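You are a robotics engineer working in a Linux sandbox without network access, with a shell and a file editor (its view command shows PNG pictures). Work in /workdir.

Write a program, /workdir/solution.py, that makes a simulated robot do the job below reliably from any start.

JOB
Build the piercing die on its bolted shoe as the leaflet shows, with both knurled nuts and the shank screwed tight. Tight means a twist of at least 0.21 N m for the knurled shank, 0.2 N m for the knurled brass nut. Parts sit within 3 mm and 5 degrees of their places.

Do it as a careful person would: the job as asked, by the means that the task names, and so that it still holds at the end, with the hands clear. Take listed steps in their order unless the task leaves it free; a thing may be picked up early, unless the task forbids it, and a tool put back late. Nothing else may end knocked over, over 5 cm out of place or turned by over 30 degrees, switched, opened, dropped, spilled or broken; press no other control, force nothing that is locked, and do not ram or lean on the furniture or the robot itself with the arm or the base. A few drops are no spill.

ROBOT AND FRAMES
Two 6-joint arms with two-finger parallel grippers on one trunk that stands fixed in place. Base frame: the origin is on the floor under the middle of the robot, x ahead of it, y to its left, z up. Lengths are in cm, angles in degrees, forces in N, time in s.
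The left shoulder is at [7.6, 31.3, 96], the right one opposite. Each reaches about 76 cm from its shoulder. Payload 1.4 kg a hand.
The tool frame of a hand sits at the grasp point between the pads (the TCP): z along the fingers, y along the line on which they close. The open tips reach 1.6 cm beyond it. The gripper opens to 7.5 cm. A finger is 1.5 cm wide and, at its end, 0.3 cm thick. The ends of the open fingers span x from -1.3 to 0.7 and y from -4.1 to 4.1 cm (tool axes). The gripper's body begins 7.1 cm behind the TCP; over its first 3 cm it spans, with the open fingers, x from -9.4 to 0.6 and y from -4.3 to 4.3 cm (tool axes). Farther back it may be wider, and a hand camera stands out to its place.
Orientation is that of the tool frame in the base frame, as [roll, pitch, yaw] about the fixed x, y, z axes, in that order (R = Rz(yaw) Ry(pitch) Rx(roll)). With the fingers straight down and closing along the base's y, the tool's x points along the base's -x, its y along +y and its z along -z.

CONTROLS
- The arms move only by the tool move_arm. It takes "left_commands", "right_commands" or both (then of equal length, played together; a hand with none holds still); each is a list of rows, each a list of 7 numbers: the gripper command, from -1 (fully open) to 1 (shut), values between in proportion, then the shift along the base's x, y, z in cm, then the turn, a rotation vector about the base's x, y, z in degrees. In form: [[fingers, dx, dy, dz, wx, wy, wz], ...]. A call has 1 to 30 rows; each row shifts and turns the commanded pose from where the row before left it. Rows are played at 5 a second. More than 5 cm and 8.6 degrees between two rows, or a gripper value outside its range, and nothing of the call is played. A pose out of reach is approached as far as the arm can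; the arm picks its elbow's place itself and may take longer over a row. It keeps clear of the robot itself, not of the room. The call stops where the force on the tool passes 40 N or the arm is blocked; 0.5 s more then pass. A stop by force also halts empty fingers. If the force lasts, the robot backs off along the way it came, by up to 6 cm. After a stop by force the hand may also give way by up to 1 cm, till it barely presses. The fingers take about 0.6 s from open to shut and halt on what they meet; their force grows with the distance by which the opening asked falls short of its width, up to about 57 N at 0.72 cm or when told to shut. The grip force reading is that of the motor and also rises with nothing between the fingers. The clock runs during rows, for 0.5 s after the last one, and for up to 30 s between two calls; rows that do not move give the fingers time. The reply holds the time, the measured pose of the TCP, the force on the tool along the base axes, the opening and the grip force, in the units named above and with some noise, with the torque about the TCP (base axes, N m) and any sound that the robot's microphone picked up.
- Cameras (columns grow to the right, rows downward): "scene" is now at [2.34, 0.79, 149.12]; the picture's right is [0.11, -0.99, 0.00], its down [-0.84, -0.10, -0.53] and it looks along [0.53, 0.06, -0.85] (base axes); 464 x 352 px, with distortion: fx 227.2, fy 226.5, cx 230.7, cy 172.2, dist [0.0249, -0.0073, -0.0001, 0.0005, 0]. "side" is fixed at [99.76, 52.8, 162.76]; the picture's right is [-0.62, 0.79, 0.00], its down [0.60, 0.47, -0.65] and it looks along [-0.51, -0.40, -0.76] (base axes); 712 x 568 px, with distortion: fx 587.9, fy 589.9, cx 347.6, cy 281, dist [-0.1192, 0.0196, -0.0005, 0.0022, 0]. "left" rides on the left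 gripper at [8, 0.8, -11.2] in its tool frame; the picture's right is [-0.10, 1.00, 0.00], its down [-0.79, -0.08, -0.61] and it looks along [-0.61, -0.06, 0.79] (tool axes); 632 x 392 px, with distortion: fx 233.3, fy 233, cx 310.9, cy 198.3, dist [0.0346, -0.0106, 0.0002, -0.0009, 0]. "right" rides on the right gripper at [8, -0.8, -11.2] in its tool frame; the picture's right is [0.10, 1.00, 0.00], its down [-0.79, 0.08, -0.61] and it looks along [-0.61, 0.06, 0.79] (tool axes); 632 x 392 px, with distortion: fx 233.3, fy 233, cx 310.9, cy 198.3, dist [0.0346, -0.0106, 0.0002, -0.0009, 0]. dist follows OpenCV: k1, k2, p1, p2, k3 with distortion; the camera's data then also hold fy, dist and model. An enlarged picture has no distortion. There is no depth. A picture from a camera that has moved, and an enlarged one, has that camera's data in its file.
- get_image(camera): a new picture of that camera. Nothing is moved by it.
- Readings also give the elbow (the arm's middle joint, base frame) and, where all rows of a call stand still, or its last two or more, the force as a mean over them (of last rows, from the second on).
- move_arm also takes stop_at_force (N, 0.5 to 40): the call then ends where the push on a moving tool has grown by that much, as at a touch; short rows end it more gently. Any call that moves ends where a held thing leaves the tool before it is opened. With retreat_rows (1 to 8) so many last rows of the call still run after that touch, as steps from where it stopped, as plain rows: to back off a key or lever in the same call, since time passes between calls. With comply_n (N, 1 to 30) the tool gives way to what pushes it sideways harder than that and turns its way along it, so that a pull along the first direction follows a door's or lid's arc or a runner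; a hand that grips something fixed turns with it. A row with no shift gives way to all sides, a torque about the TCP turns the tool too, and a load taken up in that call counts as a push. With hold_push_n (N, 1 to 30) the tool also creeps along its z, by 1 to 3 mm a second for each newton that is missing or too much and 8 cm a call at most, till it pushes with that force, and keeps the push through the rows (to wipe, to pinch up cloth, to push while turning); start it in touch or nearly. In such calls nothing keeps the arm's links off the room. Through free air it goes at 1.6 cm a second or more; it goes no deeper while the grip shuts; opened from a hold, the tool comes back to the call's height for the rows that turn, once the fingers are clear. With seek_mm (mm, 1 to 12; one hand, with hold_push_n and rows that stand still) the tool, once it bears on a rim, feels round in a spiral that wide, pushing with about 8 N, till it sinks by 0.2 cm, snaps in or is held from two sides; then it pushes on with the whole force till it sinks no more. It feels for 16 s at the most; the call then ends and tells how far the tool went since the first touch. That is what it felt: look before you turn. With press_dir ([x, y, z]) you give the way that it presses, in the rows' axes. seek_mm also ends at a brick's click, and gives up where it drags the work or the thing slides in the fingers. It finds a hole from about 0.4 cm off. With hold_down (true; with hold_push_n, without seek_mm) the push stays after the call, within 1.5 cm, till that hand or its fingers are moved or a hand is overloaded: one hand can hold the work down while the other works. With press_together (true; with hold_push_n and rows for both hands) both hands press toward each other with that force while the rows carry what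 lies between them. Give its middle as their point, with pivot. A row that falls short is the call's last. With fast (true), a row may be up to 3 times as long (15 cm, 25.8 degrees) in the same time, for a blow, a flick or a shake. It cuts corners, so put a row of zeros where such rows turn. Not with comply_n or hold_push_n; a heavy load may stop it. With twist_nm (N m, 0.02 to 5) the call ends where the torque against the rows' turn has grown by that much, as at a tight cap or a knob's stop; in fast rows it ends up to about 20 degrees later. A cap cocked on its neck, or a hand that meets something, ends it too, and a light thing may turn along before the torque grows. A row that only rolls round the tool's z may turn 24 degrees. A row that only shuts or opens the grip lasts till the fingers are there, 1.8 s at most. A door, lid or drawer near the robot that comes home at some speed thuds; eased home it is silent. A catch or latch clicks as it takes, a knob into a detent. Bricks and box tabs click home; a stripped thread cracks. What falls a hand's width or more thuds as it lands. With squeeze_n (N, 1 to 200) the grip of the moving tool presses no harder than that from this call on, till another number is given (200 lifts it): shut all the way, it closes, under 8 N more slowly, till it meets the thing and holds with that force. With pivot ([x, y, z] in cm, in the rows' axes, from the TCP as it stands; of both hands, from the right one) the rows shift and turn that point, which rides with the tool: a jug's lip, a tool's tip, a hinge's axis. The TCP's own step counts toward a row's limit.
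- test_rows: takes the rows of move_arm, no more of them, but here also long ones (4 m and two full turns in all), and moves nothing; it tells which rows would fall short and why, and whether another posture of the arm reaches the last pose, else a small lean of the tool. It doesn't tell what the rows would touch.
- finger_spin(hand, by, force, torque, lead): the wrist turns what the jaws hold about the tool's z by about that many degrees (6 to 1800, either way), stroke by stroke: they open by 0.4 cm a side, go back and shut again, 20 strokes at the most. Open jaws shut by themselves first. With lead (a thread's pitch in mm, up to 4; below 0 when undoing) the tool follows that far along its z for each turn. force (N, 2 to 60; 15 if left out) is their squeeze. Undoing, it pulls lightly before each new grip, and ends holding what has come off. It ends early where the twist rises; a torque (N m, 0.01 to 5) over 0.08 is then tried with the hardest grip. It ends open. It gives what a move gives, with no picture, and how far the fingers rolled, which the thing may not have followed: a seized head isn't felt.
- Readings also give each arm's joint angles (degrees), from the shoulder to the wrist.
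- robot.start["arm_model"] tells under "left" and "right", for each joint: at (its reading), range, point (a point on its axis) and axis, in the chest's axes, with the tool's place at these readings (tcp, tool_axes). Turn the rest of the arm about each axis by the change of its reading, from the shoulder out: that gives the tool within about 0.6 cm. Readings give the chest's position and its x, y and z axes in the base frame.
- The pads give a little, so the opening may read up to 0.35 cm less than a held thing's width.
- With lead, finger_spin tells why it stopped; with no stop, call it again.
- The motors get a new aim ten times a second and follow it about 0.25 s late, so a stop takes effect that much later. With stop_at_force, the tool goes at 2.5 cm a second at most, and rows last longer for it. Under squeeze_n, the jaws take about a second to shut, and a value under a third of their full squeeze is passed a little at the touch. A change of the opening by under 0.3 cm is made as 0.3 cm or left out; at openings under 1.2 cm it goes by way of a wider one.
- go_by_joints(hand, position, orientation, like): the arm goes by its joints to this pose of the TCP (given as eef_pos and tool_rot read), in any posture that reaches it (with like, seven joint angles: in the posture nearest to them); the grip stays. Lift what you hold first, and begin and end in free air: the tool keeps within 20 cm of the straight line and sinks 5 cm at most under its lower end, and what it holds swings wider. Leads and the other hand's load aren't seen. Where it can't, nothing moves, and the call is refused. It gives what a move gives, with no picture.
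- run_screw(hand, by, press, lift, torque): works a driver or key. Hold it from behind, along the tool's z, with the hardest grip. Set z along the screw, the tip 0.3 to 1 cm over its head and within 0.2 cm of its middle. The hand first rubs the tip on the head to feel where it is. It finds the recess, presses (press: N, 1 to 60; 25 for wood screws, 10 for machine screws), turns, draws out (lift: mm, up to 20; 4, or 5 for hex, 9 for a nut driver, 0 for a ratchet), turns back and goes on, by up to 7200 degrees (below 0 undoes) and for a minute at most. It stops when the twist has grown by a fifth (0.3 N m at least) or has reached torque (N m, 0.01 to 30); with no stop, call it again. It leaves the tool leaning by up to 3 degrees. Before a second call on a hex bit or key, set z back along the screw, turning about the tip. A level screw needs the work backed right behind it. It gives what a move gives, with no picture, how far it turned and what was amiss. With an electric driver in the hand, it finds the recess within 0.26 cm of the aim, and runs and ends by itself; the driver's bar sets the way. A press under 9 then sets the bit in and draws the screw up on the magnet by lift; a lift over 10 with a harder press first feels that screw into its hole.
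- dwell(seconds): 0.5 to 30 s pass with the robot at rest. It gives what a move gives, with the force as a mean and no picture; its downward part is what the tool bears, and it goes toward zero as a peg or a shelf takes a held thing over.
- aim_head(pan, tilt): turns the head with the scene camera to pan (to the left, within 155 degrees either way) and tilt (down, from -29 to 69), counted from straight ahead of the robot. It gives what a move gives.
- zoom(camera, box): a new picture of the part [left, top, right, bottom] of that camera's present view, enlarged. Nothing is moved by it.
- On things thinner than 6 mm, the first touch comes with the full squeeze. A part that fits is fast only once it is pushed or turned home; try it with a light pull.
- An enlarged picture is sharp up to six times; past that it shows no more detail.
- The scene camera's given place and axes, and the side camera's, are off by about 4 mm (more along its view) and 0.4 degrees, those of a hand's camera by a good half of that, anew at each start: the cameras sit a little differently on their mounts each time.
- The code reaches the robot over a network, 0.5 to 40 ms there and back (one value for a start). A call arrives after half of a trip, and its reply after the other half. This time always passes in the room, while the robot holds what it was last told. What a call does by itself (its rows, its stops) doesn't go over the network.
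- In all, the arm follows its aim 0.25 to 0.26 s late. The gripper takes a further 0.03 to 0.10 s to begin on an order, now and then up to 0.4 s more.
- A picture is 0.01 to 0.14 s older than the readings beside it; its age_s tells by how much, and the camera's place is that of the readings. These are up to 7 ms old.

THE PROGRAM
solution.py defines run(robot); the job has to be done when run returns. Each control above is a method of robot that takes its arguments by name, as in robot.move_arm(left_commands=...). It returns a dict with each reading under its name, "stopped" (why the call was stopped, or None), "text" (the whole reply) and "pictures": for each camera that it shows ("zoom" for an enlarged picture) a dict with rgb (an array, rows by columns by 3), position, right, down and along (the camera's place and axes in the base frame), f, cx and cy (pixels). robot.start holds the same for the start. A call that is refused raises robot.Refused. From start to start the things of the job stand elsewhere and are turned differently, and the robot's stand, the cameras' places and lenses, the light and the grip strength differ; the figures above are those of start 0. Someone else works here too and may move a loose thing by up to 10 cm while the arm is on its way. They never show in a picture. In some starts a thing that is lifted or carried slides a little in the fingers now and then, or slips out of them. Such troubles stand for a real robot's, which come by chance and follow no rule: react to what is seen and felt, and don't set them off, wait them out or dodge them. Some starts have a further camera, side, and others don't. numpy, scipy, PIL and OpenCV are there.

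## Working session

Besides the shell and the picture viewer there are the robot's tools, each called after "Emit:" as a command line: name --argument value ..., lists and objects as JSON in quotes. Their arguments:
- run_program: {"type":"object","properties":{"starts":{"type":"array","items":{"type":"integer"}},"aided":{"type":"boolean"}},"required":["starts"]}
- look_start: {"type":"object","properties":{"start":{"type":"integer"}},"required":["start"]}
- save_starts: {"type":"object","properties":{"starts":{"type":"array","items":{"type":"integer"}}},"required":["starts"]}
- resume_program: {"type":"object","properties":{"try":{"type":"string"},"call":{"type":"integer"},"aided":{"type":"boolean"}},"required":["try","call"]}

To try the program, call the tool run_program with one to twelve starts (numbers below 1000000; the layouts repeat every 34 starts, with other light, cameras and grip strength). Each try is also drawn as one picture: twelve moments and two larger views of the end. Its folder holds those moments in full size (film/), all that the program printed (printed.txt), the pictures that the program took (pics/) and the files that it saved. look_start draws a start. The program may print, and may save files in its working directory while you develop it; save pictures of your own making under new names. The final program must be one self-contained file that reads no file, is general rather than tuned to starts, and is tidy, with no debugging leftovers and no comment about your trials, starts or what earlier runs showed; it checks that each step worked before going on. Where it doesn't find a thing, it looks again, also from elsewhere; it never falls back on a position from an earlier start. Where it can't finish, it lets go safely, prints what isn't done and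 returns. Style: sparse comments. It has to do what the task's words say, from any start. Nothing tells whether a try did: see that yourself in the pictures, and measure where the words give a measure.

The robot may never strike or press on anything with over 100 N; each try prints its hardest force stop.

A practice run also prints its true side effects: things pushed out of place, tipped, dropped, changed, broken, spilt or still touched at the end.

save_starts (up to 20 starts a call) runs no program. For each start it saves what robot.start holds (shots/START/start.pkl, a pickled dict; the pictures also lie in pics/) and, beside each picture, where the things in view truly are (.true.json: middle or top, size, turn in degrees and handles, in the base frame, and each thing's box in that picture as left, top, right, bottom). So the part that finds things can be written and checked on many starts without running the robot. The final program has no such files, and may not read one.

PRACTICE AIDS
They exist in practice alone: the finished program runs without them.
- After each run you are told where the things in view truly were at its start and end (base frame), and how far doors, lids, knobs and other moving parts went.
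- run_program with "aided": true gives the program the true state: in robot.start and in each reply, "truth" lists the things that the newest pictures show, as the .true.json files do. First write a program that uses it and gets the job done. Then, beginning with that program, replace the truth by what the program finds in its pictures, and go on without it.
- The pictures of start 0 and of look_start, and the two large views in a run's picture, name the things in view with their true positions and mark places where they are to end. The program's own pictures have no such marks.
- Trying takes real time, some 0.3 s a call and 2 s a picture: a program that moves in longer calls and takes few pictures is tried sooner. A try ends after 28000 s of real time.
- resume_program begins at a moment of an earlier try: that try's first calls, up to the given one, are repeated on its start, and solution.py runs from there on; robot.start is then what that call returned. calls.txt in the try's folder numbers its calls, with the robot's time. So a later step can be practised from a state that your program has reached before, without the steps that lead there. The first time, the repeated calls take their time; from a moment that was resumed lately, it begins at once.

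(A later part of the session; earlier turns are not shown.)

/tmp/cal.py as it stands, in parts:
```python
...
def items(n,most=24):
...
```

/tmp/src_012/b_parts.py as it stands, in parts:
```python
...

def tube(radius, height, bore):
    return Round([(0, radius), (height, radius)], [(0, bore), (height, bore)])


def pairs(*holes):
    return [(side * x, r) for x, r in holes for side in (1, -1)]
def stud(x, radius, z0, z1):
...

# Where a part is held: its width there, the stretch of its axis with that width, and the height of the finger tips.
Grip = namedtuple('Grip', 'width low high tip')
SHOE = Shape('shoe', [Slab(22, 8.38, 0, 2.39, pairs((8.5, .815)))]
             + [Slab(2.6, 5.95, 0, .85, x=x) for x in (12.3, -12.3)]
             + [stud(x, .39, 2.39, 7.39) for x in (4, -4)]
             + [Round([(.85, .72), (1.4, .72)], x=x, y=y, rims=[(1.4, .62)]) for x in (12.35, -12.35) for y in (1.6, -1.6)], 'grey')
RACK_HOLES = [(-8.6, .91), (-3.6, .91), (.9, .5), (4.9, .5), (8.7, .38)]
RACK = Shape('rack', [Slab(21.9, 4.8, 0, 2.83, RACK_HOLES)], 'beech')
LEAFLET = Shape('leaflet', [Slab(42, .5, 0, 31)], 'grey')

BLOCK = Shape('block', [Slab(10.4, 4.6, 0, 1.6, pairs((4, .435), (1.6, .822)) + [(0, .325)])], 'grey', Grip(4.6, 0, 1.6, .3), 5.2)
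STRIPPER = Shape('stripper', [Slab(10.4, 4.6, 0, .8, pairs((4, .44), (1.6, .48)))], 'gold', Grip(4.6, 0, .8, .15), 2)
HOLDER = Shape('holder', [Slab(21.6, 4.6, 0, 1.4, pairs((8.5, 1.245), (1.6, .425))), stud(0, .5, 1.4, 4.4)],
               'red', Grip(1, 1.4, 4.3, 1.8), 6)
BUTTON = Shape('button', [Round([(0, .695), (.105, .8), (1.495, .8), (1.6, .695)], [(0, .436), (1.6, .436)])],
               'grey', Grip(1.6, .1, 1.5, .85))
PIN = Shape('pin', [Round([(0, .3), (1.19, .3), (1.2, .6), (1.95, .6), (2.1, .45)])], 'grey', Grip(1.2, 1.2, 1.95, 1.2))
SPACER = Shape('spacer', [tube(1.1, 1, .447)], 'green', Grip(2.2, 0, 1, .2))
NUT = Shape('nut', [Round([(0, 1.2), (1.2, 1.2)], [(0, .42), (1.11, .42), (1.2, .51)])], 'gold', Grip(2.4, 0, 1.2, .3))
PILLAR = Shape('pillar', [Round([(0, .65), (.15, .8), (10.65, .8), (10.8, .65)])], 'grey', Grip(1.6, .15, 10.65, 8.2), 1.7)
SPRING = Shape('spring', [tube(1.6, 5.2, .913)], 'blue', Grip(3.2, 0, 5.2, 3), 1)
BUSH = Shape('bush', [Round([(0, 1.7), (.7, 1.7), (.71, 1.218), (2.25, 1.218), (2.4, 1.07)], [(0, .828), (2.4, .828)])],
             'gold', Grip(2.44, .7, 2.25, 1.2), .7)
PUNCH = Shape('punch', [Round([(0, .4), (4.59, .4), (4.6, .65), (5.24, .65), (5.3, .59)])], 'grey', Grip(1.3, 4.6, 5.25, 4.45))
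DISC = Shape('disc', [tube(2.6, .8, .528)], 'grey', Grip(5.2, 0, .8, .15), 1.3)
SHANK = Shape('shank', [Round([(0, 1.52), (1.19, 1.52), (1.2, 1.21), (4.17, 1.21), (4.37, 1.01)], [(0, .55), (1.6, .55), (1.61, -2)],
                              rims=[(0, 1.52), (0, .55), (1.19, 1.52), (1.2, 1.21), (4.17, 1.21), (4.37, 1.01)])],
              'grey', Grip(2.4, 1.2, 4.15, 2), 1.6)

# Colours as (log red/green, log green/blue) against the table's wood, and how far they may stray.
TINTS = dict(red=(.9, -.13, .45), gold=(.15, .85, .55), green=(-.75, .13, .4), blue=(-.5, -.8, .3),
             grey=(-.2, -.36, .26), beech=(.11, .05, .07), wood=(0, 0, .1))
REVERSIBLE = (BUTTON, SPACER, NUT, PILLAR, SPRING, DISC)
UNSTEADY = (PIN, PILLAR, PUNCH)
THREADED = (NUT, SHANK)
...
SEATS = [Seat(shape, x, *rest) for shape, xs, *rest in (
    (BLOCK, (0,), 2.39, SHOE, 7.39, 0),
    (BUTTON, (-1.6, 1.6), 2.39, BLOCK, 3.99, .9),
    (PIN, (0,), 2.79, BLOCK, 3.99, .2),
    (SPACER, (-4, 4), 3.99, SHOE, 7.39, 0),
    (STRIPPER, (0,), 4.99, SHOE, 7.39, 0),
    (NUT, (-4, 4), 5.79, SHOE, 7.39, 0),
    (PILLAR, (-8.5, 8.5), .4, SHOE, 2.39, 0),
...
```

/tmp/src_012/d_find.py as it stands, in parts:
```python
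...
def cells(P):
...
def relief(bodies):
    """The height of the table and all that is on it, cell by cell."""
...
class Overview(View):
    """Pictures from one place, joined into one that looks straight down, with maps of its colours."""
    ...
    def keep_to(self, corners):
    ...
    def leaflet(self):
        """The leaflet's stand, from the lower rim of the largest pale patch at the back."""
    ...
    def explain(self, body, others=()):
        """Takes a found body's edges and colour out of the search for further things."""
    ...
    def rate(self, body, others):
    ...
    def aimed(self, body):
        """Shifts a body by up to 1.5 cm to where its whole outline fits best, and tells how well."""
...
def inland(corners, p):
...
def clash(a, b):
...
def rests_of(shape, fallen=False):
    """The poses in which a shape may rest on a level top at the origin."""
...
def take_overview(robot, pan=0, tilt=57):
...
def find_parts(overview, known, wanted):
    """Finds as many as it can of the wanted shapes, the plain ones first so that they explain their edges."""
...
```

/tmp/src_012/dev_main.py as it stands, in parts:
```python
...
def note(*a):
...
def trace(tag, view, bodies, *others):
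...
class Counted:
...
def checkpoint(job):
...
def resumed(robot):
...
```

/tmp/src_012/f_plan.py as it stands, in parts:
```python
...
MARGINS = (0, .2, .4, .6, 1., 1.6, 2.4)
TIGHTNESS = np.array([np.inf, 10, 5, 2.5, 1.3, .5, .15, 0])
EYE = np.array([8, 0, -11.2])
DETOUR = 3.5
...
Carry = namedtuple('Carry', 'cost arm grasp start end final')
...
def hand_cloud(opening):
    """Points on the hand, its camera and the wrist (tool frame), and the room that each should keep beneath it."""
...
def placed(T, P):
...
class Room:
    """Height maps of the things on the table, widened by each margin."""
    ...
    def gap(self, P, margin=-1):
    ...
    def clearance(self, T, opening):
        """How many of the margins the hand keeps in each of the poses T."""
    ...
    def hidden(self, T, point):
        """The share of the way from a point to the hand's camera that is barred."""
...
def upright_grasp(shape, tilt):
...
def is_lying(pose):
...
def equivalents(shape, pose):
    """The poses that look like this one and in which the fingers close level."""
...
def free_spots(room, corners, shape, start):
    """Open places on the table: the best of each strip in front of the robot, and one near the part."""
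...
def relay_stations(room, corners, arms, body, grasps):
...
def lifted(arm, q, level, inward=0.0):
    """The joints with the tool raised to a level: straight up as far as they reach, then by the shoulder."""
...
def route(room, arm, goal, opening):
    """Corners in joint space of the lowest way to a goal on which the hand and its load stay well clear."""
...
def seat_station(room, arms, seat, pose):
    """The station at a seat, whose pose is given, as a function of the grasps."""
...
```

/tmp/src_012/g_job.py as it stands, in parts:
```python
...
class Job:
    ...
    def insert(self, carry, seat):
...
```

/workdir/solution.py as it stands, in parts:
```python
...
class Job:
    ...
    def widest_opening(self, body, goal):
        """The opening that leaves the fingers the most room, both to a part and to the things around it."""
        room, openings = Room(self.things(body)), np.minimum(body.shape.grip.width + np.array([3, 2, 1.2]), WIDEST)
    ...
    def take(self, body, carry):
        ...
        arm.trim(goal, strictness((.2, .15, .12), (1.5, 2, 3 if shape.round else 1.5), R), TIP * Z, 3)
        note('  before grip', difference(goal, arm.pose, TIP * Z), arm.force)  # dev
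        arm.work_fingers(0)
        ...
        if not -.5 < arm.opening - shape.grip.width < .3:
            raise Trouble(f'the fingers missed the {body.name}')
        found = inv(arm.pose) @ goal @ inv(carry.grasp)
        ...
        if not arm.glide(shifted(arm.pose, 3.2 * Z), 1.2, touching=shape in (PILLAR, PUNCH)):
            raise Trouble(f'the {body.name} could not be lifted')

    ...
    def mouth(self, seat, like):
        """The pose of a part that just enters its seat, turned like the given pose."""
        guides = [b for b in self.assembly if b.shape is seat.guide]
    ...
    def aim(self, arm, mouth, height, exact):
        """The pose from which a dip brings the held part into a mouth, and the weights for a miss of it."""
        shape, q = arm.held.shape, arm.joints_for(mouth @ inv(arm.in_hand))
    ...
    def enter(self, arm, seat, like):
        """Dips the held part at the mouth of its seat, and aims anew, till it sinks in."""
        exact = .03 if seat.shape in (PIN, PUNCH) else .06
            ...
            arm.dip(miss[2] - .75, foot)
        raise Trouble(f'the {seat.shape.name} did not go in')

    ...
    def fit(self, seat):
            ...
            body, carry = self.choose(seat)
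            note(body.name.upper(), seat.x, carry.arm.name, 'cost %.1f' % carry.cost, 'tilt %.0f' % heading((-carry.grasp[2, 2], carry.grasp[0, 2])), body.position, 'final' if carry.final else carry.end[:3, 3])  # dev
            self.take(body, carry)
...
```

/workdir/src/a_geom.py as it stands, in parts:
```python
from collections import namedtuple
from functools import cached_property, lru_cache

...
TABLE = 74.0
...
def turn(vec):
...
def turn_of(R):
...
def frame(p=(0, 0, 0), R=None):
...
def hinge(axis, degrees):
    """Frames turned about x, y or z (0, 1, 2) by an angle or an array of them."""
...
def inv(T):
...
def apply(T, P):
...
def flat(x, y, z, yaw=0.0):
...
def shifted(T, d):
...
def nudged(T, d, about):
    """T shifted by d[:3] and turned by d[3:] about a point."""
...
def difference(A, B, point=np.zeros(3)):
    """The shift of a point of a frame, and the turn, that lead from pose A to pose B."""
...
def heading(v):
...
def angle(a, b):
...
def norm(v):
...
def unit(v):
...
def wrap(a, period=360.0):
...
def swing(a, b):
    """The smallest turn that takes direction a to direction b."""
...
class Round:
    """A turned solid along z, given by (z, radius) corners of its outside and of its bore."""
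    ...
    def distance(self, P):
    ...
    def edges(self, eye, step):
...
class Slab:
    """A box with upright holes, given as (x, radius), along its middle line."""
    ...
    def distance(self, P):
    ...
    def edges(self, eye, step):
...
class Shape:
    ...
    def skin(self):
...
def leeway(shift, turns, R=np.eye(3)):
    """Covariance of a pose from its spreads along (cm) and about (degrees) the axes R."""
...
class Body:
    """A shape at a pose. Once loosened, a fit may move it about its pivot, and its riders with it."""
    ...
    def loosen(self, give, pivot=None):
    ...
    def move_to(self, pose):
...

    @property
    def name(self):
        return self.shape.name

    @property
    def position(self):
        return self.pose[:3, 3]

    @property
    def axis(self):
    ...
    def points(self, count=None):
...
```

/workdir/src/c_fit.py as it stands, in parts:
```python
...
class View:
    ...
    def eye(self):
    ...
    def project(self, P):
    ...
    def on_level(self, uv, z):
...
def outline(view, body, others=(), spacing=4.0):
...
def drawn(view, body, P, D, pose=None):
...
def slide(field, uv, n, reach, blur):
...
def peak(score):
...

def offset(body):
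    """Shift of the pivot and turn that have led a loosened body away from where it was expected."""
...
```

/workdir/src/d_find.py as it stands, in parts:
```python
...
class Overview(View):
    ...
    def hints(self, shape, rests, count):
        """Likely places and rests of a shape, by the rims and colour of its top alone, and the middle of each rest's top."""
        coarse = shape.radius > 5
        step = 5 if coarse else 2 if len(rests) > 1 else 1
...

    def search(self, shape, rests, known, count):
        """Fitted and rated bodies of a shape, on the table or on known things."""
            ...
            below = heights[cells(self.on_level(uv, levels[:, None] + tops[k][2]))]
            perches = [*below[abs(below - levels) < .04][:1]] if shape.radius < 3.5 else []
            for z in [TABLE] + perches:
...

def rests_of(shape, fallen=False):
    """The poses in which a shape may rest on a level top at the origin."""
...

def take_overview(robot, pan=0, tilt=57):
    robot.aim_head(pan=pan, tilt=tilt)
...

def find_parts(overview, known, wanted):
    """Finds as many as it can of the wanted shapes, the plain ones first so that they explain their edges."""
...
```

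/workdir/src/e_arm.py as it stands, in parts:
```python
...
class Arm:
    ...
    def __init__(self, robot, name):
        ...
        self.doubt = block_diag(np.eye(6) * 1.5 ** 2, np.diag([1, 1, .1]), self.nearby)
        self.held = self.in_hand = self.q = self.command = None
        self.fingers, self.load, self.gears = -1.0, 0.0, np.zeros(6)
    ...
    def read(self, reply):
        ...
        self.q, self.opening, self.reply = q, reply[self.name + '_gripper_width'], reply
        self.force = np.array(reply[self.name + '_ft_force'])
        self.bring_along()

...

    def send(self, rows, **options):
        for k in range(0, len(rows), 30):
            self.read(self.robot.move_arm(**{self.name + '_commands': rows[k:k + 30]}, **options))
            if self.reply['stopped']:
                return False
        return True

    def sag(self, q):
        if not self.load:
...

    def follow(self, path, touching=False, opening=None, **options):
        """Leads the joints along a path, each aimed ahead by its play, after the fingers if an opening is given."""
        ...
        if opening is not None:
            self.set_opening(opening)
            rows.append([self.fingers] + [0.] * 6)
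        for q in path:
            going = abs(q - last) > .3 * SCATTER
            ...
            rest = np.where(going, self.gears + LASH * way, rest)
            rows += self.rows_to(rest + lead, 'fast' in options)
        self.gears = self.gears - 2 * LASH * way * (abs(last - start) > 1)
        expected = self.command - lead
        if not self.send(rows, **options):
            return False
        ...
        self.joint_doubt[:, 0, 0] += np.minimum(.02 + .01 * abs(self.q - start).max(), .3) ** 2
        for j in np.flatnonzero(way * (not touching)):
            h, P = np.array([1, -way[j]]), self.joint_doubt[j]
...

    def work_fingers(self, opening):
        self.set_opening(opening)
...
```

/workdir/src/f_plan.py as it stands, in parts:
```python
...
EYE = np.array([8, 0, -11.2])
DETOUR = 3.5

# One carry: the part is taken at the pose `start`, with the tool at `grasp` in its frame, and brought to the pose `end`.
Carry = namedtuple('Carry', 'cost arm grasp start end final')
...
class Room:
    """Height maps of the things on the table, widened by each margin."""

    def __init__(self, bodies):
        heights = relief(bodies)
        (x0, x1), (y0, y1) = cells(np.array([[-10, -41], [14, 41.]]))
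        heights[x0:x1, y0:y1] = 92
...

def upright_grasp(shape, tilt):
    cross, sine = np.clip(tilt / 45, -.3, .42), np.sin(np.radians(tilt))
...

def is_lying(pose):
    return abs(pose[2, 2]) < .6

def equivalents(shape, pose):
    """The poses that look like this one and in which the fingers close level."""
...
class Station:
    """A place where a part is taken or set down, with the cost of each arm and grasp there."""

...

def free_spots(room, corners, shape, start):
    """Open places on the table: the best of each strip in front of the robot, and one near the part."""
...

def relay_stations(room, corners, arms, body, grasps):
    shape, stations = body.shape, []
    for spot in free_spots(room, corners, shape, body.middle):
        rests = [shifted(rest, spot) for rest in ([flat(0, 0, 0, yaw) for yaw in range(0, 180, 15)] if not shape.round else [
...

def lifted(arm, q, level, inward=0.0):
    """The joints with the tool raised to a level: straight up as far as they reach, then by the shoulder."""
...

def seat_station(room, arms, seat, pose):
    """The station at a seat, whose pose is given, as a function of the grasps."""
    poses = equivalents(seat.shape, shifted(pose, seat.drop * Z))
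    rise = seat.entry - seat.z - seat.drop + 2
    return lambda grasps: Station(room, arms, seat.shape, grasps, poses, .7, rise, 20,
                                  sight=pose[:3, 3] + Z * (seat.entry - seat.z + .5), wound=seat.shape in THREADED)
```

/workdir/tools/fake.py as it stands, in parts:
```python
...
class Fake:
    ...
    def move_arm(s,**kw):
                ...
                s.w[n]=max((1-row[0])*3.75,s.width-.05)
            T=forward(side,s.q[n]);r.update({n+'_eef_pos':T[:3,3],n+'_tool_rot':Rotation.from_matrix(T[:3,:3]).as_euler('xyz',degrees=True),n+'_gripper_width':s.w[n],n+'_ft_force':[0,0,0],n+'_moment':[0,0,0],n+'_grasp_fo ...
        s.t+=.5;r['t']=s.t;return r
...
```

```bash
cd /workdir; python3 - <<'E'
exec(open('/workdir/tools/lib.py').read())
seen={}
for s in range(20):
    for t in truth(s):
        seen.setdefault(t['name'],t)
        if 'pin' in t['name']: print(s,t['centre'],t.get('size'),t.get('turn'),end=' | ')
    print()
for k,t in seen.items(): print({a:b for a,b in t.items() if a!='box'})
E
```

```text
0 [39.2, 54.9, 75.0] [1.2, 1.2, 2.1] None | 
1 [61.4, -4.5, 75.0] [1.2, 1.2, 2.1] None | 
2 [34.6, 24.2, 75.8] [1.2, 1.2, 2.1] None | 
3 [54.9, 6.0, 74.6] [1.2, 1.2, 2.1] None | 
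4 [34.3, 34.9, 75.8] [1.2, 1.2, 2.1] None | 
5 [47.5, 0.0, 75.0] [1.2, 1.2, 2.1] None | 
6 [39.4, 35.9, 75.0] [1.2, 1.2, 2.1] None | 
7 [45.4, 19.1, 75.0] [1.2, 1.2, 2.1] None | 
8 [61.5, 37.6, 75.0] [1.2, 1.2, 2.1] None | 
9 [52.6, 39.3, 75.0] [1.2, 1.2, 2.1] None | 
10 [59.2, 24.4, 75.0] [1.2, 1.2, 2.1] None | 
11 [44.5, 47.0, 75.0] [1.2, 1.2, 2.1] None | 
12 [32.3, 31.6, 75.0] [1.2, 1.2, 2.1] None | 
13 [47.4, -27.3, 75.9] [1.2, 1.2, 2.1] None | 
14 [56.7, 11.7, 75.0] [1.2, 1.2, 2.1] None | 
15 [44.7, 18.1, 75.0] [1.2, 1.2, 2.1] None | 
16 [57.0, 39.3, 75.0] [1.2, 1.2, 2.1] None | 
17 [46.7, 25.7, 75.0] [1.2, 1.2, 2.1] None | 
18 [29.9, 13.1, 75.0] [1.2, 1.2, 2.1] None | 
19 [52.8, 14.3, 75.0] [1.2, 1.2, 2.1] None | 
{'name': 'black die block', 'centre': [39.6, 14.4, 74.8], 'size': [10.4, 4.6, 1.6], 'yaw': 116.0, 'tilt': 0, 'foot_top_z': [74.0, 75.6]}
{'name': 'yellow stripper plate', 'centre': [46.1, 53.4, 74.4], 'size': [10.4, 4.6, 0.8], 'yaw': 68.0, 'tilt': 0, 'foot_top_z': [74.0, 74.8]}
{'name': 'short locating pin', 'centre': [39.2, 54.9, 75.0], 'size': [1.2, 1.2, 2.1], 'yaw': -16.0, 'tilt': 0, 'foot_top_z': [74.0, 76.1]}
{'name': 'red punch holder', 'centre': [35.1, -9.7, 76.2], 'size': [21.6, 4.6, 4.4], 'yaw': -91.0, 'tilt': 0, 'foot_top_z': [74.0, 78.4]}
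{'name': 'black backing disc', 'centre': [63.9, -10.0, 74.4], 'size': [5.2, 5.2, 0.8], 'yaw': 139.0, 'tilt': 0, 'foot_top_z': [74.0, 74.8]}
{'name': 'guide pillar', 'centre': [59.7, 52.3, 80.0], 'size': [1.6, 1.6, 10.8], 'yaw': -73.0, 'tilt': 0, 'foot_top_z': [74.6, 85.4]}
{'name': 'steel die button', 'centre': [40.7, 2.4, 74.8], 'size': [1.6, 1.6, 1.6], 'yaw': -55.0, 'tilt': 0, 'foot_top_z': [74.0, 75.6]}
{'name': 'green spacer', 'centre': [40.8, 28.4, 74.5], 'size': [2.2, 2.2, 1.0], 'yaw': -131.0, 'tilt': 0, 'foot_top_z': [74.0, 75.0]}
{'name': 'blue die spring', 'centre': [52.2, -43.9, 76.6], 'size': [3.2, 3.2, 5.2], 'yaw': -131.0, 'tilt': 0, 'foot_top_z': [74.0, 79.2]}
{'name': 'brass guide bush', 'centre': [63.4, -1.7, 75.2], 'size': [3.4, 3.4, 2.4], 'yaw': 12.0, 'tilt': 0, 'foot_top_z': [74.0, 76.4]}
{'name': 'piercing punch', 'centre': [62.6, 43.2, 77.2], 'size': [1.3, 1.3, 5.3], 'yaw': -73.0, 'tilt': 0, 'foot_top_z': [74.6, 79.9]}
```

```bash
cd /workdir; python3 -c "
import sys;sys.path.insert(0,'tools')
from common import *
montage([cv2.imread('pics/cal_%s.png'%n)[...,::-1] for n in ('pin','bush')],1,sc=.75)"
```

```text
(no output)
```

View /workdir/pics/m.png

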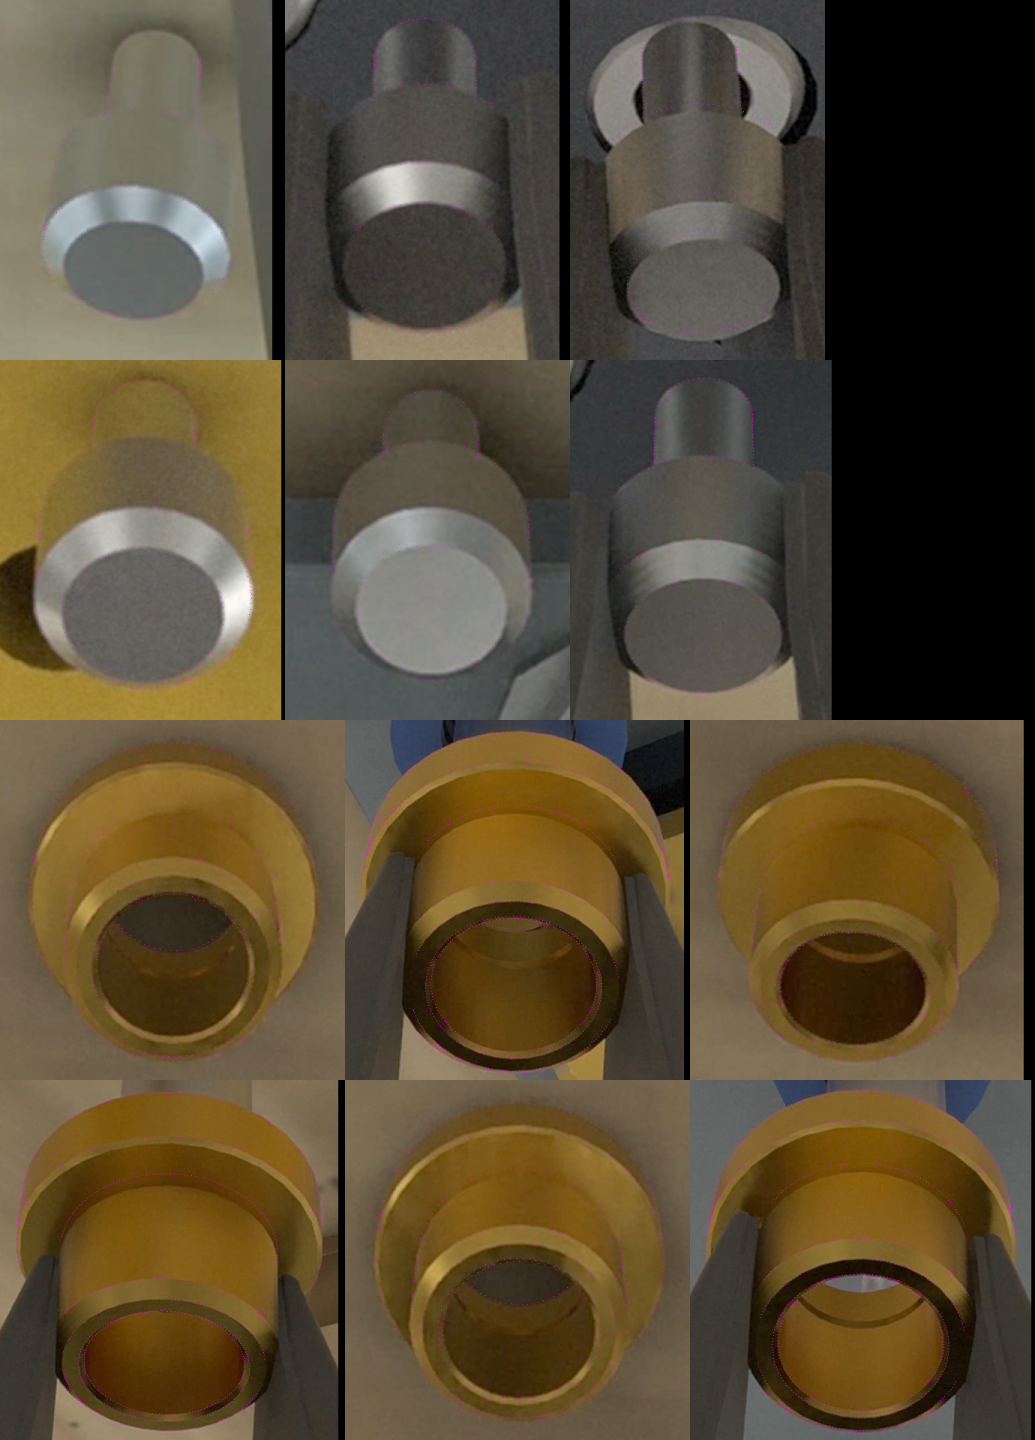

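```bash
cd /workdir; cat > /tmp/cal2.py <<'E'
import sys
sys.argv=['x'];exec(open('/tmp/cal.py').read().split("if __name__")[0])
make=lambda D:[Round([(0,D['R']-D['e']),(D['e'],D['R']),(D['f']-D['e'],D['R']),(D['f'],D['R']-D['e']),(D['f']+.01,D['r']),(D['h']-D['c'],D['r']),(D['h'],D['r']-D['c'])],[(0,D['b']+D['k']),(D['k'],D['b']),(D['h']-D['k'],D['b']),(D['h'],D['b']+D['k'])])]
calib(items('bush',40),make,dict(R=1.7,e=.05,f=.72,r=1.205,h=2.4,c=.143,b=.838,k=.052),'e f r h c b k'.split(),(3,2,2,1.5,1.5))
make=lambda D:[Round([(0,D['r']-D['e']),(D['e'],D['r']),(D['h']-D['c'],D['r']),(D['h'],D['r']-D['c'])],[(0,D['b']+D['k']),(D['k'],D['b']),(D['h']-D['k'],D['b']),(D['h'],D['b']+D['k'])])]
calib(items('nut',40),make,dict(r=1.192,e=.0,c=.0,h=1.2,b=.431,k=.083),'h b k'.split(),(3,2,2,1.5,1.5))
E
python3 /tmp/cal2.py
```

```text
20 e=0.052(0.001) f=0.803(0.002) r=1.201(0.001) h=2.403(0.003) c=0.143(0.001) b=0.836(0.001) k=0.052(0.001)
30 h=1.201(0.002) b=0.432(0.000) k=0.083(0.001)
```

```bash
cd /workdir; cat > /tmp/e.py <<'E'
exec(open('/workdir/tools/ed.py').read())
between('b_parts.py','def tube(','def pairs(','''def tube(radius, height, bore, bevel=0.0, sink=0.0):
    return Round(bevelled(radius, 0, height, bevel), bevelled(bore, 0, height, -sink))


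def bevelled(radius, z0, z1, bevel):
    ends = [(z0, radius - bevel), (z0 + abs(bevel), radius), (z1 - abs(bevel), radius), (z1, radius - bevel)]
    return ends if bevel else ends[1:3]


''')
between('b_parts.py','# Where a part is held','SHOE = ','''# Where a part is held: its width there, the stretch of its axis with that width, and the height of the finger tips;
# and where it is pressed: the opening of the fingers, and the height of the face that their tips bear on.
Grip = namedtuple('Grip', 'width low high tip straddle face')

''')
between('b_parts.py','BLOCK = Shape','# Colours as','''BLOCK = Shape('block', [Slab(10.4, 4.6, 0, 1.6, pairs((4, .435), (1.6, .822)) + [(0, .325)])],
              'grey', Grip(4.6, 0, 1.6, .3, 2.6, 1.6), 5.2)
STRIPPER = Shape('stripper', [Slab(10.4, 4.6, 0, .8, pairs((4, .44), (1.6, .48)))], 'gold', Grip(4.6, 0, .8, .15, 2.6, .8), 2)
HOLDER = Shape('holder', [Slab(21.6, 4.6, 0, 1.4, pairs((8.5, 1.24), (1.6, .425))), stud(0, .5, 1.4, 4.4)],
               'red', Grip(1, 1.4, 4.3, 1.8, 2.6, 1.4), 6)
BUTTON = Shape('button', [tube(.8, 1.6, .433, .104)], 'grey', Grip(1.6, .1, 1.5, .85, 0, 1.6))
PIN = Shape('pin', [Round([(0, .22), (.085, .305), (1.2, .305), (1.21, .6), (1.946, .6), (2.1, .446)])],
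            'grey', Grip(1.2, 1.2, 1.95, 1.2, 0, 2.1))
SPACER = Shape('spacer', [tube(1.1, 1, .433, .05, .05)], 'green', Grip(2.2, 0, 1, .2, 1.5, 1))
NUT = Shape('nut', [tube(1.192, 1.2, .432, 0, .083)], 'gold', Grip(2.4, 0, 1.2, .3, 1.6, 1.2))
PILLAR = Shape('pillar', [Round(bevelled(.8, 0, 10.8, .16))], 'grey', Grip(1.6, .15, 10.65, 8.2, 0, 10.8), 1.7)
SPRING = Shape('spring', [tube(1.595, 5.2, .911)], 'blue', Grip(3.2, 0, 5.2, 3, 2.4, 5.2), 1)
BUSH = Shape('bush', [Round(bevelled(1.7, 0, .8, .05) + [(.81, 1.2), (2.257, 1.2), (2.4, 1.057)], bevelled(.836, 0, 2.4, -.05))],
             'gold', Grip(2.4, .8, 2.25, 1.25, 2.8, .8), .7)
PUNCH = Shape('punch', [Round([(0, .4), (4.59, .4), (4.6, .65), (5.24, .65), (5.3, .59)])], 'grey', Grip(1.3, 4.6, 5.25, 4.6, 0, 5.3))
DISC = Shape('disc', [tube(2.6, .8, .528)], 'grey', Grip(5.2, 0, .8, .15, 2.6, .8), 1.3)
SHANK = Shape('shank', [Round([(0, 1.52), (1.19, 1.52), (1.2, 1.21), (4.17, 1.21), (4.37, 1.01)], [(0, .55), (1.6, .55), (1.61, -2)],
                              rims=[(0, 1.52), (0, .55), (1.19, 1.52), (1.2, 1.21), (4.17, 1.21), (4.37, 1.01)])],
              'grey', Grip(2.4, 1.2, 4.15, 2, 0, 4.37), 1.6)

''')
between('b_parts.py',"    (NUT, (-4, 4)",None,'''    (NUT, (-4, 4), 5.79, SHOE, 7.39, .8),
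    (PILLAR, (-8.5, 8.5), .4, SHOE, 2.39, 0),
    (SPRING, (-8.5, 8.5), 2.39, PILLAR, 11.2, 0),
    (BUSH, (-8.5, 8.5), 7.59, PILLAR, 11.2, 0),
    (HOLDER, (0,), 8.39, BUSH, 9.99, 0),
    (PUNCH, (-1.6, 1.6), 5.19, HOLDER, 9.79, .2),
    (DISC, (0,), 10.49, HOLDER, 12.79, 0),
    (SHANK, (0,), 11.29, HOLDER, 12.79, .8)) for x in xs]
''')

# finding
sub('d_find.py',('coarse = shape.radius > 5','coarse = not shape.round'))
sub('d_find.py',('''    def search(self, shape, rests, known, count):''','''    def confirms(self, body, others):
        """Whether a body is still in its place, or hidden there."""
        twin = Body(body.shape, body.pose)
        if len(outline(self, twin, others)[0]) < .4 * len(outline(self, twin)[0]):
            return True
        self.aimed(twin)
        refine([self], [twin.loosen(leeway((.3, .3, 0), (0, 0, 3)))], others, (3, 2, 1.5))
        if self.rate(twin, others) < .25:
            return False
        body.pose = twin.pose
        return True

    def search(self, shape, rests, known, count):'''),
("if shape.radius < 3.5 else []","if shape.round else []"))
between('d_find.py','def rests_of(','def take_overview','''def rests_of(shape, upset=False):
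    """The kinds of pose in which a shape may rest on a level top at the origin: as it is laid out, or also after a fall."""
    if not shape.round:
        return [[flat(0, 0, 0, yaw) for yaw in np.arange(0, 360 if shape is RACK else 180, 40 / shape.radius)]]
    kinds = [[np.eye(4)]]
    if upset and shape not in REVERSIBLE:
        kinds.append([frame(shape.high[2] * Z) @ hinge(1, 180)])
    if shape in (SHANK, PIN) or upset and shape is not DISC:
        yaws = np.arange(0, 180 if shape in REVERSIBLE else 360, min(20, 25 / shape.radius))
        kinds.append([flat(0, 0, 0, yaw) @ shape.lying for yaw in yaws])
    return kinds


''')
between('d_find.py','def find_parts(',None,'''def find_parts(overview, known, wanted, upset=False, ghosts=()):
    """Finds as many as it can of the wanted shapes, the plain ones first so that they explain their edges."""
    known, wanted, found = list(known), list(wanted), []

    def offer(score, body):
        haunted = any(g.shape is body.shape and norm(g.middle - body.middle) < .8 for g in ghosts)
        if score > .3 and body.shape in wanted and not haunted and not any(clash(body, other) for other in known):
            note('  found %s %.2f' % (body.name, score), body.position, body.axis)  # dev
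            wanted.remove(body.shape)
            found.append(body)
            known.append(body)
            overview.explain(body, known)

    def racked(shape):
        for rack in [body for body in known if body.shape is RACK]:
            for x, bore in RACK_HOLES:
                if shape in wanted and 0 < bore - shape.solids[0].outside[1, 1] < .2:
                    body = Body(shape, rack.pose @ frame((x, 0, .6))).loosen(leeway((.1, .1, 0), (2, 2, 0)), Z)
                    refine([overview], [body], known, (4, 3, 2, 1.5))
                    yield overview.rate(body, known) + .05, body

    for body in known:
        overview.explain(body, known)
    for group in ([SHOE], [RACK], [PILLAR, PUNCH], [HOLDER], [STRIPPER], [BLOCK], [DISC, SPRING, SPACER, BUSH, NUT, SHANK], [BUTTON], [PIN]):
        rated = [hit for shape in group if shape in (PILLAR, PUNCH) for hit in racked(shape)]
        rated += [hit for shape in group if shape in wanted and (upset or shape not in (PILLAR, PUNCH)) for rests in rests_of(shape, upset)
                  for hit in overview.search(shape, rests, known, wanted.count(shape) + 4)]
        for hit in sorted(rated, key=lambda hit: -hit[0]):
            offer(*hit)
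    return found
''')

# arm
sub('e_arm.py',('''            if self.reply['stopped']:
                return False
        return True

    def sag''','''            if self.held and self.opening < .25:
                name, self.held, self.load = self.held.name, None, 0.0
                raise Trouble(f'the {name} slipped out of the fingers')
            if self.reply['stopped']:
                return False
        return True

    def sag'''),
('''    def follow(self, path, touching=False, opening=None, **options):''','''    def follow(self, path, touching=False, opening=None, fast=False):'''),
('''            self.set_opening(opening)
            rows.append([self.fingers] + [0.] * 6)
''','''            rows = self.finger_rows(opening)
'''),
("self.rows_to(rest + lead, 'fast' in options)","self.rows_to(rest + lead, fast)"),
("if not self.send(rows, **options):","if not self.send(rows, fast):"),
("def send(self, rows, **options):","def send(self, rows, fast=False):"),
("rows[k:k + 30]}, **options))","rows[k:k + 30]}, fast=fast))"),
("way * (not touching)","way * (not touching and not fast)"),
("        self.force = np.array(reply[self.name + '_ft_force'])\n",""),
)
between('e_arm.py','    def work_fingers(',None,'''    def finger_rows(self, opening):
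        """Rows that take any strain off the joints, so that they do not creep, and then set the fingers."""
        rows = self.rows_to(self.motors - self.bias - self.sag(self.q))
        self.set_opening(opening)
        return rows + [[self.fingers] + [0.] * 6]

    def work_fingers(self, opening):
        self.send(self.finger_rows(opening))

    def twist(self, path, step, opening):
        """Follows a path of so many degrees a step around an axis, and tells the torque (N m) that it ends with."""
        fast = len(path) > 8
        if not self.follow([*path[2:-2:5], path[-1]] if fast else path[1:], True, opening, fast):
            raise Trouble('the fingers came off the knurl')
        return np.radians(STIFFNESS * self.lag) @ (path[-1] - path[-2]) / step
''')
sub('e_arm.py',('''        self.held = self.in_hand = self.q = self.command = None''','''        self.held = self.in_hand = self.q = self.command = self.lag = None'''),
('''    @property
    def pose(self):
        return self.pose_at(self.q)
''','''    @property
    def pose(self):
        return self.pose_at(self.q)

    @property
    def parked(self):
        return abs(self.q - self.home).max() < 8
'''))

# planning
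sub('f_plan.py',('''    """Height maps of the things on the table, widened by each margin."""

    def __init__(self, bodies):
        heights = relief(bodies)
''','''    """Height maps of the things on the table, widened by each margin, and a side from which hands should come by choice."""

    def __init__(self, bodies, favour=np.zeros(3)):
        heights, self.favour = relief(bodies), favour
'''))
between('f_plan.py','def upright_grasp(','def is_lying','''def upright_grasp(tip, tilt):
    """A hold from above on a part's axis, with the lowest corner of the fingers at a height."""
    cross, sine = np.clip(tilt / 45, -.3, .42), np.sin(np.radians(tilt))
    height = tip + max((.6 - cross) * sine, -(.55 + cross) * sine)
    return frame(height * Z) @ hinge(1, -tilt) @ DOWN @ frame((-cross, 0, -TIP))


def cross_grasp(shape, tilt):
    """A hold on a turned part that lies on its side."""
    grip = shape.grip
    height = max((grip.low + grip.high) / 2, grip.high - 1.3)
    bite = min(.5, apply(shape.lying, height * Z)[2] - .35)
    return frame(height * Z) @ hinge(1, -tilt) @ DOWN @ frame((.1 * bite, 0, bite - TIP))


def grasps_of(shape, fallen):
    grasps = [upright_grasp(shape.grip.tip, tilt) for tilt in range(-30, 51, 5)]
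    # The camera has to see past the block to the end of the shoe, and both ends of the holder.
    if shape is BLOCK:
        grasps = [shifted(G, -2 * X) for G in grasps]
    if shape is HOLDER:
        grasps = [hinge(2, yaw) @ G for yaw in range(45, 136, 15) for G in grasps]
    if fallen:
        grasps += [cross_grasp(shape, side * tilt) for tilt in range(35, 146, 5) for side in (1, -1)]
    cloud, sink = hand_cloud(round(shape.grip.width + 1.2, 1))
    body = Shape('', [Round([(0, shape.grip.width / 2), (shape.high[2], shape.grip.width / 2)])]) if shape.round else shape
    return np.array([G for G in grasps if (body.distance(apply(G, cloud)) > sink).all()])


''')
between('f_plan.py','def equivalents(','def free_spots','''def equivalents(shape, pose, rolls=(0,)):
    """The poses that look like this one and in which the fingers close level, or rolled by so much around a lying part."""
    if not shape.round:
        return pose @ hinge(2, np.array([0, 180]))
    if is_lying(pose):
        level = frame(pose[:3, 3], turn(Z * heading(pose[:3, 2])) @ turn(Y * angle(Z, pose[:3, 2])))
        poses = level @ hinge(2, np.add.outer([0, 180], rolls).ravel())
    else:
        poses = frame(pose[:3, 3], None if pose[2, 2] > 0 else turn(180 * Y)) @ hinge(2, np.arange(0, 360, 12))
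    if shape in REVERSIBLE:
        poses = np.concatenate([poses, poses @ frame(shape.high[2] * Z) @ hinge(1, 180)])
        poses = poses[poses[:, 2, 2] > -.6]
    return poses


def strain(arm, T, rise=0.0):
    """How hard it is for an arm to take the poses T and to rise from them."""
    low, high = arm.joints_for(T), arm.joints_for(shifted(T, rise * Z))
    left = np.minimum(slack(low), slack(high))
    return np.where(left > 0, 3 * np.maximum(1 - left / 10, 0) ** 2 + np.maximum(45 - low[..., 2], 0) / 15, np.inf)


class Station:
    """A place where a part is taken or set down, with the cost of each arm and grasp there."""

    def __init__(self, room, arms, grasps, poses, opening, rise=5, easy_tilt=30, extra=0.0, sight=None):
        self.poses = poses
        T = poses[:, None] @ grasps
        tilt = np.degrees(np.arccos(np.clip(-T[..., 2, 2], -1, 1)))
        cost = np.where(tilt < 62, (tilt / easy_tilt) ** 2, np.inf) + (T[..., 2, 1] / .3) ** 2 + np.reshape(extra, (-1, 1))
        cost = np.array([cost + norm(room.favour) - T[..., :3, 0] @ room.favour + strain(arm, T, rise) for arm in arms])
        some = np.isfinite(cost).any(0)
        T = T[some]
        sight = T[:, None, :3, 3] + T[:, None, :3, 2] if sight is None else sight
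        cost[:, some] += TIGHTNESS[room.clearance(T, min(opening, WIDEST))] + np.minimum(12 * room.hidden(shifted(T, 2 * Z), sight), 3)
        self.cost, self.best = cost.min(1), cost.argmin(1)

    def choice(self, other=0.0):
        """The least cost together with other costs, the numbers of its arm and grasp, and the part's pose."""
        total = self.cost + other
        k, g = np.unravel_index(total.argmin(), total.shape)
        return total[k, g], k, g, self.poses[self.best[k, g]]


''')
between('f_plan.py','def relay_stations(','def lifted(','''def relay_stations(room, corners, arms, body, grasps, fallen):
    shape, stations, opening = body.shape, [], body.shape.grip.width + 1.2
    for spot in free_spots(room, corners, shape, body.middle):
        rests = [shifted(rest, spot) for rest in ([flat(0, 0, 0, yaw) for yaw in range(0, 180, 15)] if not shape.round else [
            flat(0, 0, 0, yaw) @ shape.lying for yaw in range(0, 360, 30)] if fallen else [])]
        for rest in rests:
            P = apply(rest, shape.skin[:200])
            if room.maps[4][cells(P)].max() < TABLE + .1 and min(inland(corners, p) for p in P[:20]) > 3:
                stations.append(Station(room, arms, grasps, equivalents(shape, rest), opening))
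        if shape.round:
            leans = [0] + ([8, -8, 16, -16] if fallen and shape is SHANK else [])
            poses = [equivalents(shape, frame(spot + Z * shape.high[0] * np.sin(np.radians(abs(lean))))) @ hinge(1, lean) for lean in leans]
            extra = np.repeat(np.square(leans) / 100, len(poses[0])) + 15 * (shape in UNSTEADY)
            stations.append(Station(room, arms, grasps, np.concatenate(poses), opening, extra=extra))
    return stations


def start_station(room, arms, body, grasps):
    return Station(room, arms, grasps, equivalents(body.shape, body.pose, (0, -7, 7, -14, 14, -21, 21)), body.shape.grip.width + 1.2)


def plan_carry(room, corners, arms, body, goal=None, fallen=False):
    """The first carry of the cheapest way to bring a part to a goal station, or else to any open place."""
    fallen = body.shape.round and (fallen or body.axis[2] < .6)
    grasps = grasps_of(body.shape, fallen)
    start, end = start_station(room, arms, body, grasps), goal(grasps) if goal else None
    if np.isinf(start.cost.min()):
        return None

    def link(a, b, rest=0.0):
        cost, k, g, pose = a.choice(b.cost)
        return Carry(cost + rest, arms[k], grasps[g], pose, b.poses[b.best[k, g]], b is end)

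    options = [link(start, end)] if end else []
    if not end or options[0].cost > start.cost.min() + end.cost.min() + DETOUR:
        relays = relay_stations(room, corners, arms, body, grasps, fallen)
        rests = np.array([DETOUR + link(relay, end).cost if end else 0.0 for relay in relays])
        if end and relays:
            costs = np.array([relay.cost.ravel() for relay in relays])
            hops = np.array([(costs + cost).min(1) for cost in costs]) + DETOUR
            for _ in range(2):
                rests = np.minimum(rests, (hops + rests).min(1))
        options += [link(start, relay, rest) for relay, rest in zip(relays, rests)]
    best = min(options, key=lambda carry: carry.cost, default=None)
    if body.shape in UNSTEADY and not fallen and (not best or best.cost > 15):
        return plan_carry(room, corners, arms, body, goal, True)
    return best if best and np.isfinite(best.cost) else None


def pushed(body, point, way):
    """The poses through which a part slides while a point of it is pushed along a way."""
    poses, point, step, spread = [body.pose], apply(inv(body.pose), point), way / 6, body.shape.radius ** 2 / 3.5
    for _ in range(6):
        middle = apply(poses[-1], body.shape.middle)
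        lever = (apply(poses[-1], point) - middle) * (1, 1, 0)
        shift = (spread * step + lever * (lever @ step)) / (spread + lever @ lever)
        poses.append(nudged(poses[-1], np.r_[shift, np.degrees(np.cross(lever, shift)) / spread], middle))
    return np.array(poses)


def plan_shove(room, full_room, corners, arms, body):
    """The arm, and the first and last pose of its shut fingers, that push a part to where it is easiest to take."""
    P, grasps, options = body.points(), grasps_of(body.shape, body.axis[2] < .6), []
    cloud, floor = hand_cloud(0)[0], P[:, 2].min()
    for way in hinge(2, np.arange(0, 360, 30))[:, :3, 0]:
        aside = (P - body.middle) @ np.cross(Z, way)
        for share in (0,) if body.shape.round and not is_lying(body.pose) else (-.65, 0, .65):
            row = P[abs(aside - share * aside.max()) < .4]
            point = row[(row @ way).argmin()] * (1, 1, 0) + floor * Z
            for length in (3.5, 6):
                slid = pushed(body, point, way * length)
                swept = placed(slid, body.shape.skin[:100]).reshape(-1, 3)
                crowded = np.mean(room.maps[0][cells(swept)] > floor + .3)
                if crowded > .03 or min(inland(corners, p) for p in swept[-20:]) < 2:
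                    continue
                after = min(start_station(room, arms, Body(body.shape, slid[-1]), grasps).cost.min(), 20 + nearness(arms, slid[-1]))
                for arm in arms:
                    toward = flat(*point + .3 * Z, heading(point - base_of(arm.side)))
                    T = np.array([toward @ hinge(1, -lean) @ hinge(2, roll) @ DOWN @ frame(-TIP * Z)
                                  for lean in range(0, 46, 15) for roll in range(-90, 91, 45)])
                    T[:, 2, 3] += floor + .3 - placed(T, cloud)[..., 2].min(1)
                    first = np.concatenate([shifted(T, -way * back) for back in (1.3, 2.2)])
                    last = np.tile(shifted(T, way * (length - .7)), (2, 1, 1))
                    cost = strain(arm, first, 3) + strain(arm, last, 3) + 4 * (1 + first[:, 2, 2])
                    if np.isfinite(cost).any():
                        cost += TIGHTNESS[full_room.clearance(first, 0)] + TIGHTNESS[room.clearance(last, 0)]
                        cost += TIGHTNESS[room.clearance((first + last) / 2, 0)]
                        options.append((cost.min() + after + 200 * crowded + .1 * length, arm, first[cost.argmin()], last[cost.argmin()]))
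    best = min(options, key=lambda option: option[0], default=[np.inf])
    return best[1:] if np.isfinite(best[0]) else None


def nearness(arms, pose):
    return min(abs(norm((pose[:3, 3] - base_of(arm.side))[:2]) - 40) for arm in arms)


''')
between('f_plan.py','def seat_station(',None,'''def seat_station(room, arms, seat, pose):
    """The station at a seat, whose pose is given, as a function of the grasps."""
    poses = equivalents(seat.shape, shifted(pose, seat.drop * Z))
    rise = seat.entry - seat.z - seat.drop + 2
    return lambda grasps: Station(room, arms, grasps, poses, seat.shape.grip.width + .7, rise, 20,
                                  sight=pose[:3, 3] + Z * (seat.entry - seat.z + .5))


def viewpoints(room, arm, point, distances, slant=38):
    """Joints from which a hand's camera looks at a point, so many degrees off the fingers' way: one for each of three sides."""
    found, sight = [], turn(-Y * slant) @ Z
    for spin in np.array([-55, 0, 55]) * arm.side:
        poses = np.array([flat(*point, heading(point - base_of(arm.side)) + spin) @ hinge(1, -tilt) @ DOWN @ frame(-EYE - far * sight)
                          for far in distances for tilt in (-10, 0, 10, 20, 30)])
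        joints = arm.joints_for(poses)
        fine = (slack(joints) > 5) & (poses[:, 2, 3] > TABLE + 11) & (room.clearance(shifted(poses, -3 * Z), WIDEST) > 6)
        found += list(joints[fine][:1])
    return found


def stroke_poses(room, arm, body, tip, opening):
    """The longest clockwise run of tool poses around an upright part, with the finger tips at a height on it."""
    options = []
    for tilt in range(15, 36, 5):
        yaws = heading(body.position - base_of(arm.side)) + np.arange(120, -121, -STROKE_STEP)
        poses = frame(body.position) @ hinge(2, yaws) @ upright_grasp(tip, tilt)
        joints = arm.joints_for(poses)
        fine = (slack(joints) > 1) & (joints[:, 2] > 26) & (room.clearance(poses, opening) > 0)
        run = max(np.split(np.arange(len(fine)), np.flatnonzero(~fine)), key=len)[1:]
        options.append((len(run) - tilt / 4, tilt, poses[run]))
    return max(options)[2]
''')
sub('f_plan.py',('DETOUR = 3.5\n','DETOUR = 3.5\nSTROKE_STEP = 4\n'),('def free_spots(room, corners, shape, start)','def free_spots(room, corners, start)'),('free_spots(room, corners, shape, body.middle)','free_spots(room, corners, body.middle)'))
E
python3 /tmp/e.py
cat > src/g_job.py <<'E'


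# ---------------------------------------------------------------- the job

def strictness(along, about, R=np.eye(3)):
    """Weights for a miss of pose, from what may be left along (cm) and about (degrees) the axes R."""
    return np.kron(np.eye(2), R.T) / np.r_[along, about][:, None]


def level_axes(pose):
    """Level axes whose y is the line on which the fingers close."""
    return turn(Z * (heading(pose[:3, 1]) - 90))


class Bench:
    """What is known to be on the table, and the ways of finding out."""

    def __init__(self, robot):
        self.robot = robot
        self.arms = [Arm(robot, 'left'), Arm(robot, 'right')]
        self.shoe = self.corners = None
        # A pending part is on its seat, but not yet known to be home. Ghosts are finds that a closer look refuted.
        self.fixtures, self.loose, self.built, self.pending, self.ghosts = [], [], {}, None, []
        self.favour = np.zeros(3)

    @property
    def assembly(self):
        return [self.shoe, *self.built.values()]

    def things(self, without=None):
        return [b for b in [*self.assembly, self.pending, *self.fixtures, *self.loose] if b and b is not without]

    def room(self, without=None):
        return Room(self.things(without), self.favour)

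    def near(self, body, distance=14):
        return [b for b in self.things(body) if norm(b.middle - body.middle) < b.shape.radius + distance]

    def missing(self):
        wanted = [seat.shape for seat in SEATS if seat not in self.built]
        for body in filter(None, [*self.loose, self.pending]):
            wanted.remove(body.shape)
        return wanted

    def seat_pose(self, seat, like=None):
        pose = self.shoe.pose @ frame((seat.x, 0, seat.z))
        return pose if like is None else min(equivalents(seat.shape, pose), key=lambda T: abs(T - like).sum())

    # ------------------------------------------------------------ getting about

    def travel(self, arm, goal, opening=None):
        for other in self.arms:
            if other is not arm:
                self.park(other)
        corners = route(self.room(), arm, goal, max(arm.opening, opening or 0))
        if opening is not None:
            arm.set_opening(opening)
        if not arm.follow(arm.sweep(corners)):
            raise Trouble('the arm was stopped on its way')

    def hover(self, arm, pose, height, opening=None):
        self.travel(arm, lifted(arm, arm.joints_for(pose), pose[2, 3] + height), opening)

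    def park(self, arm):
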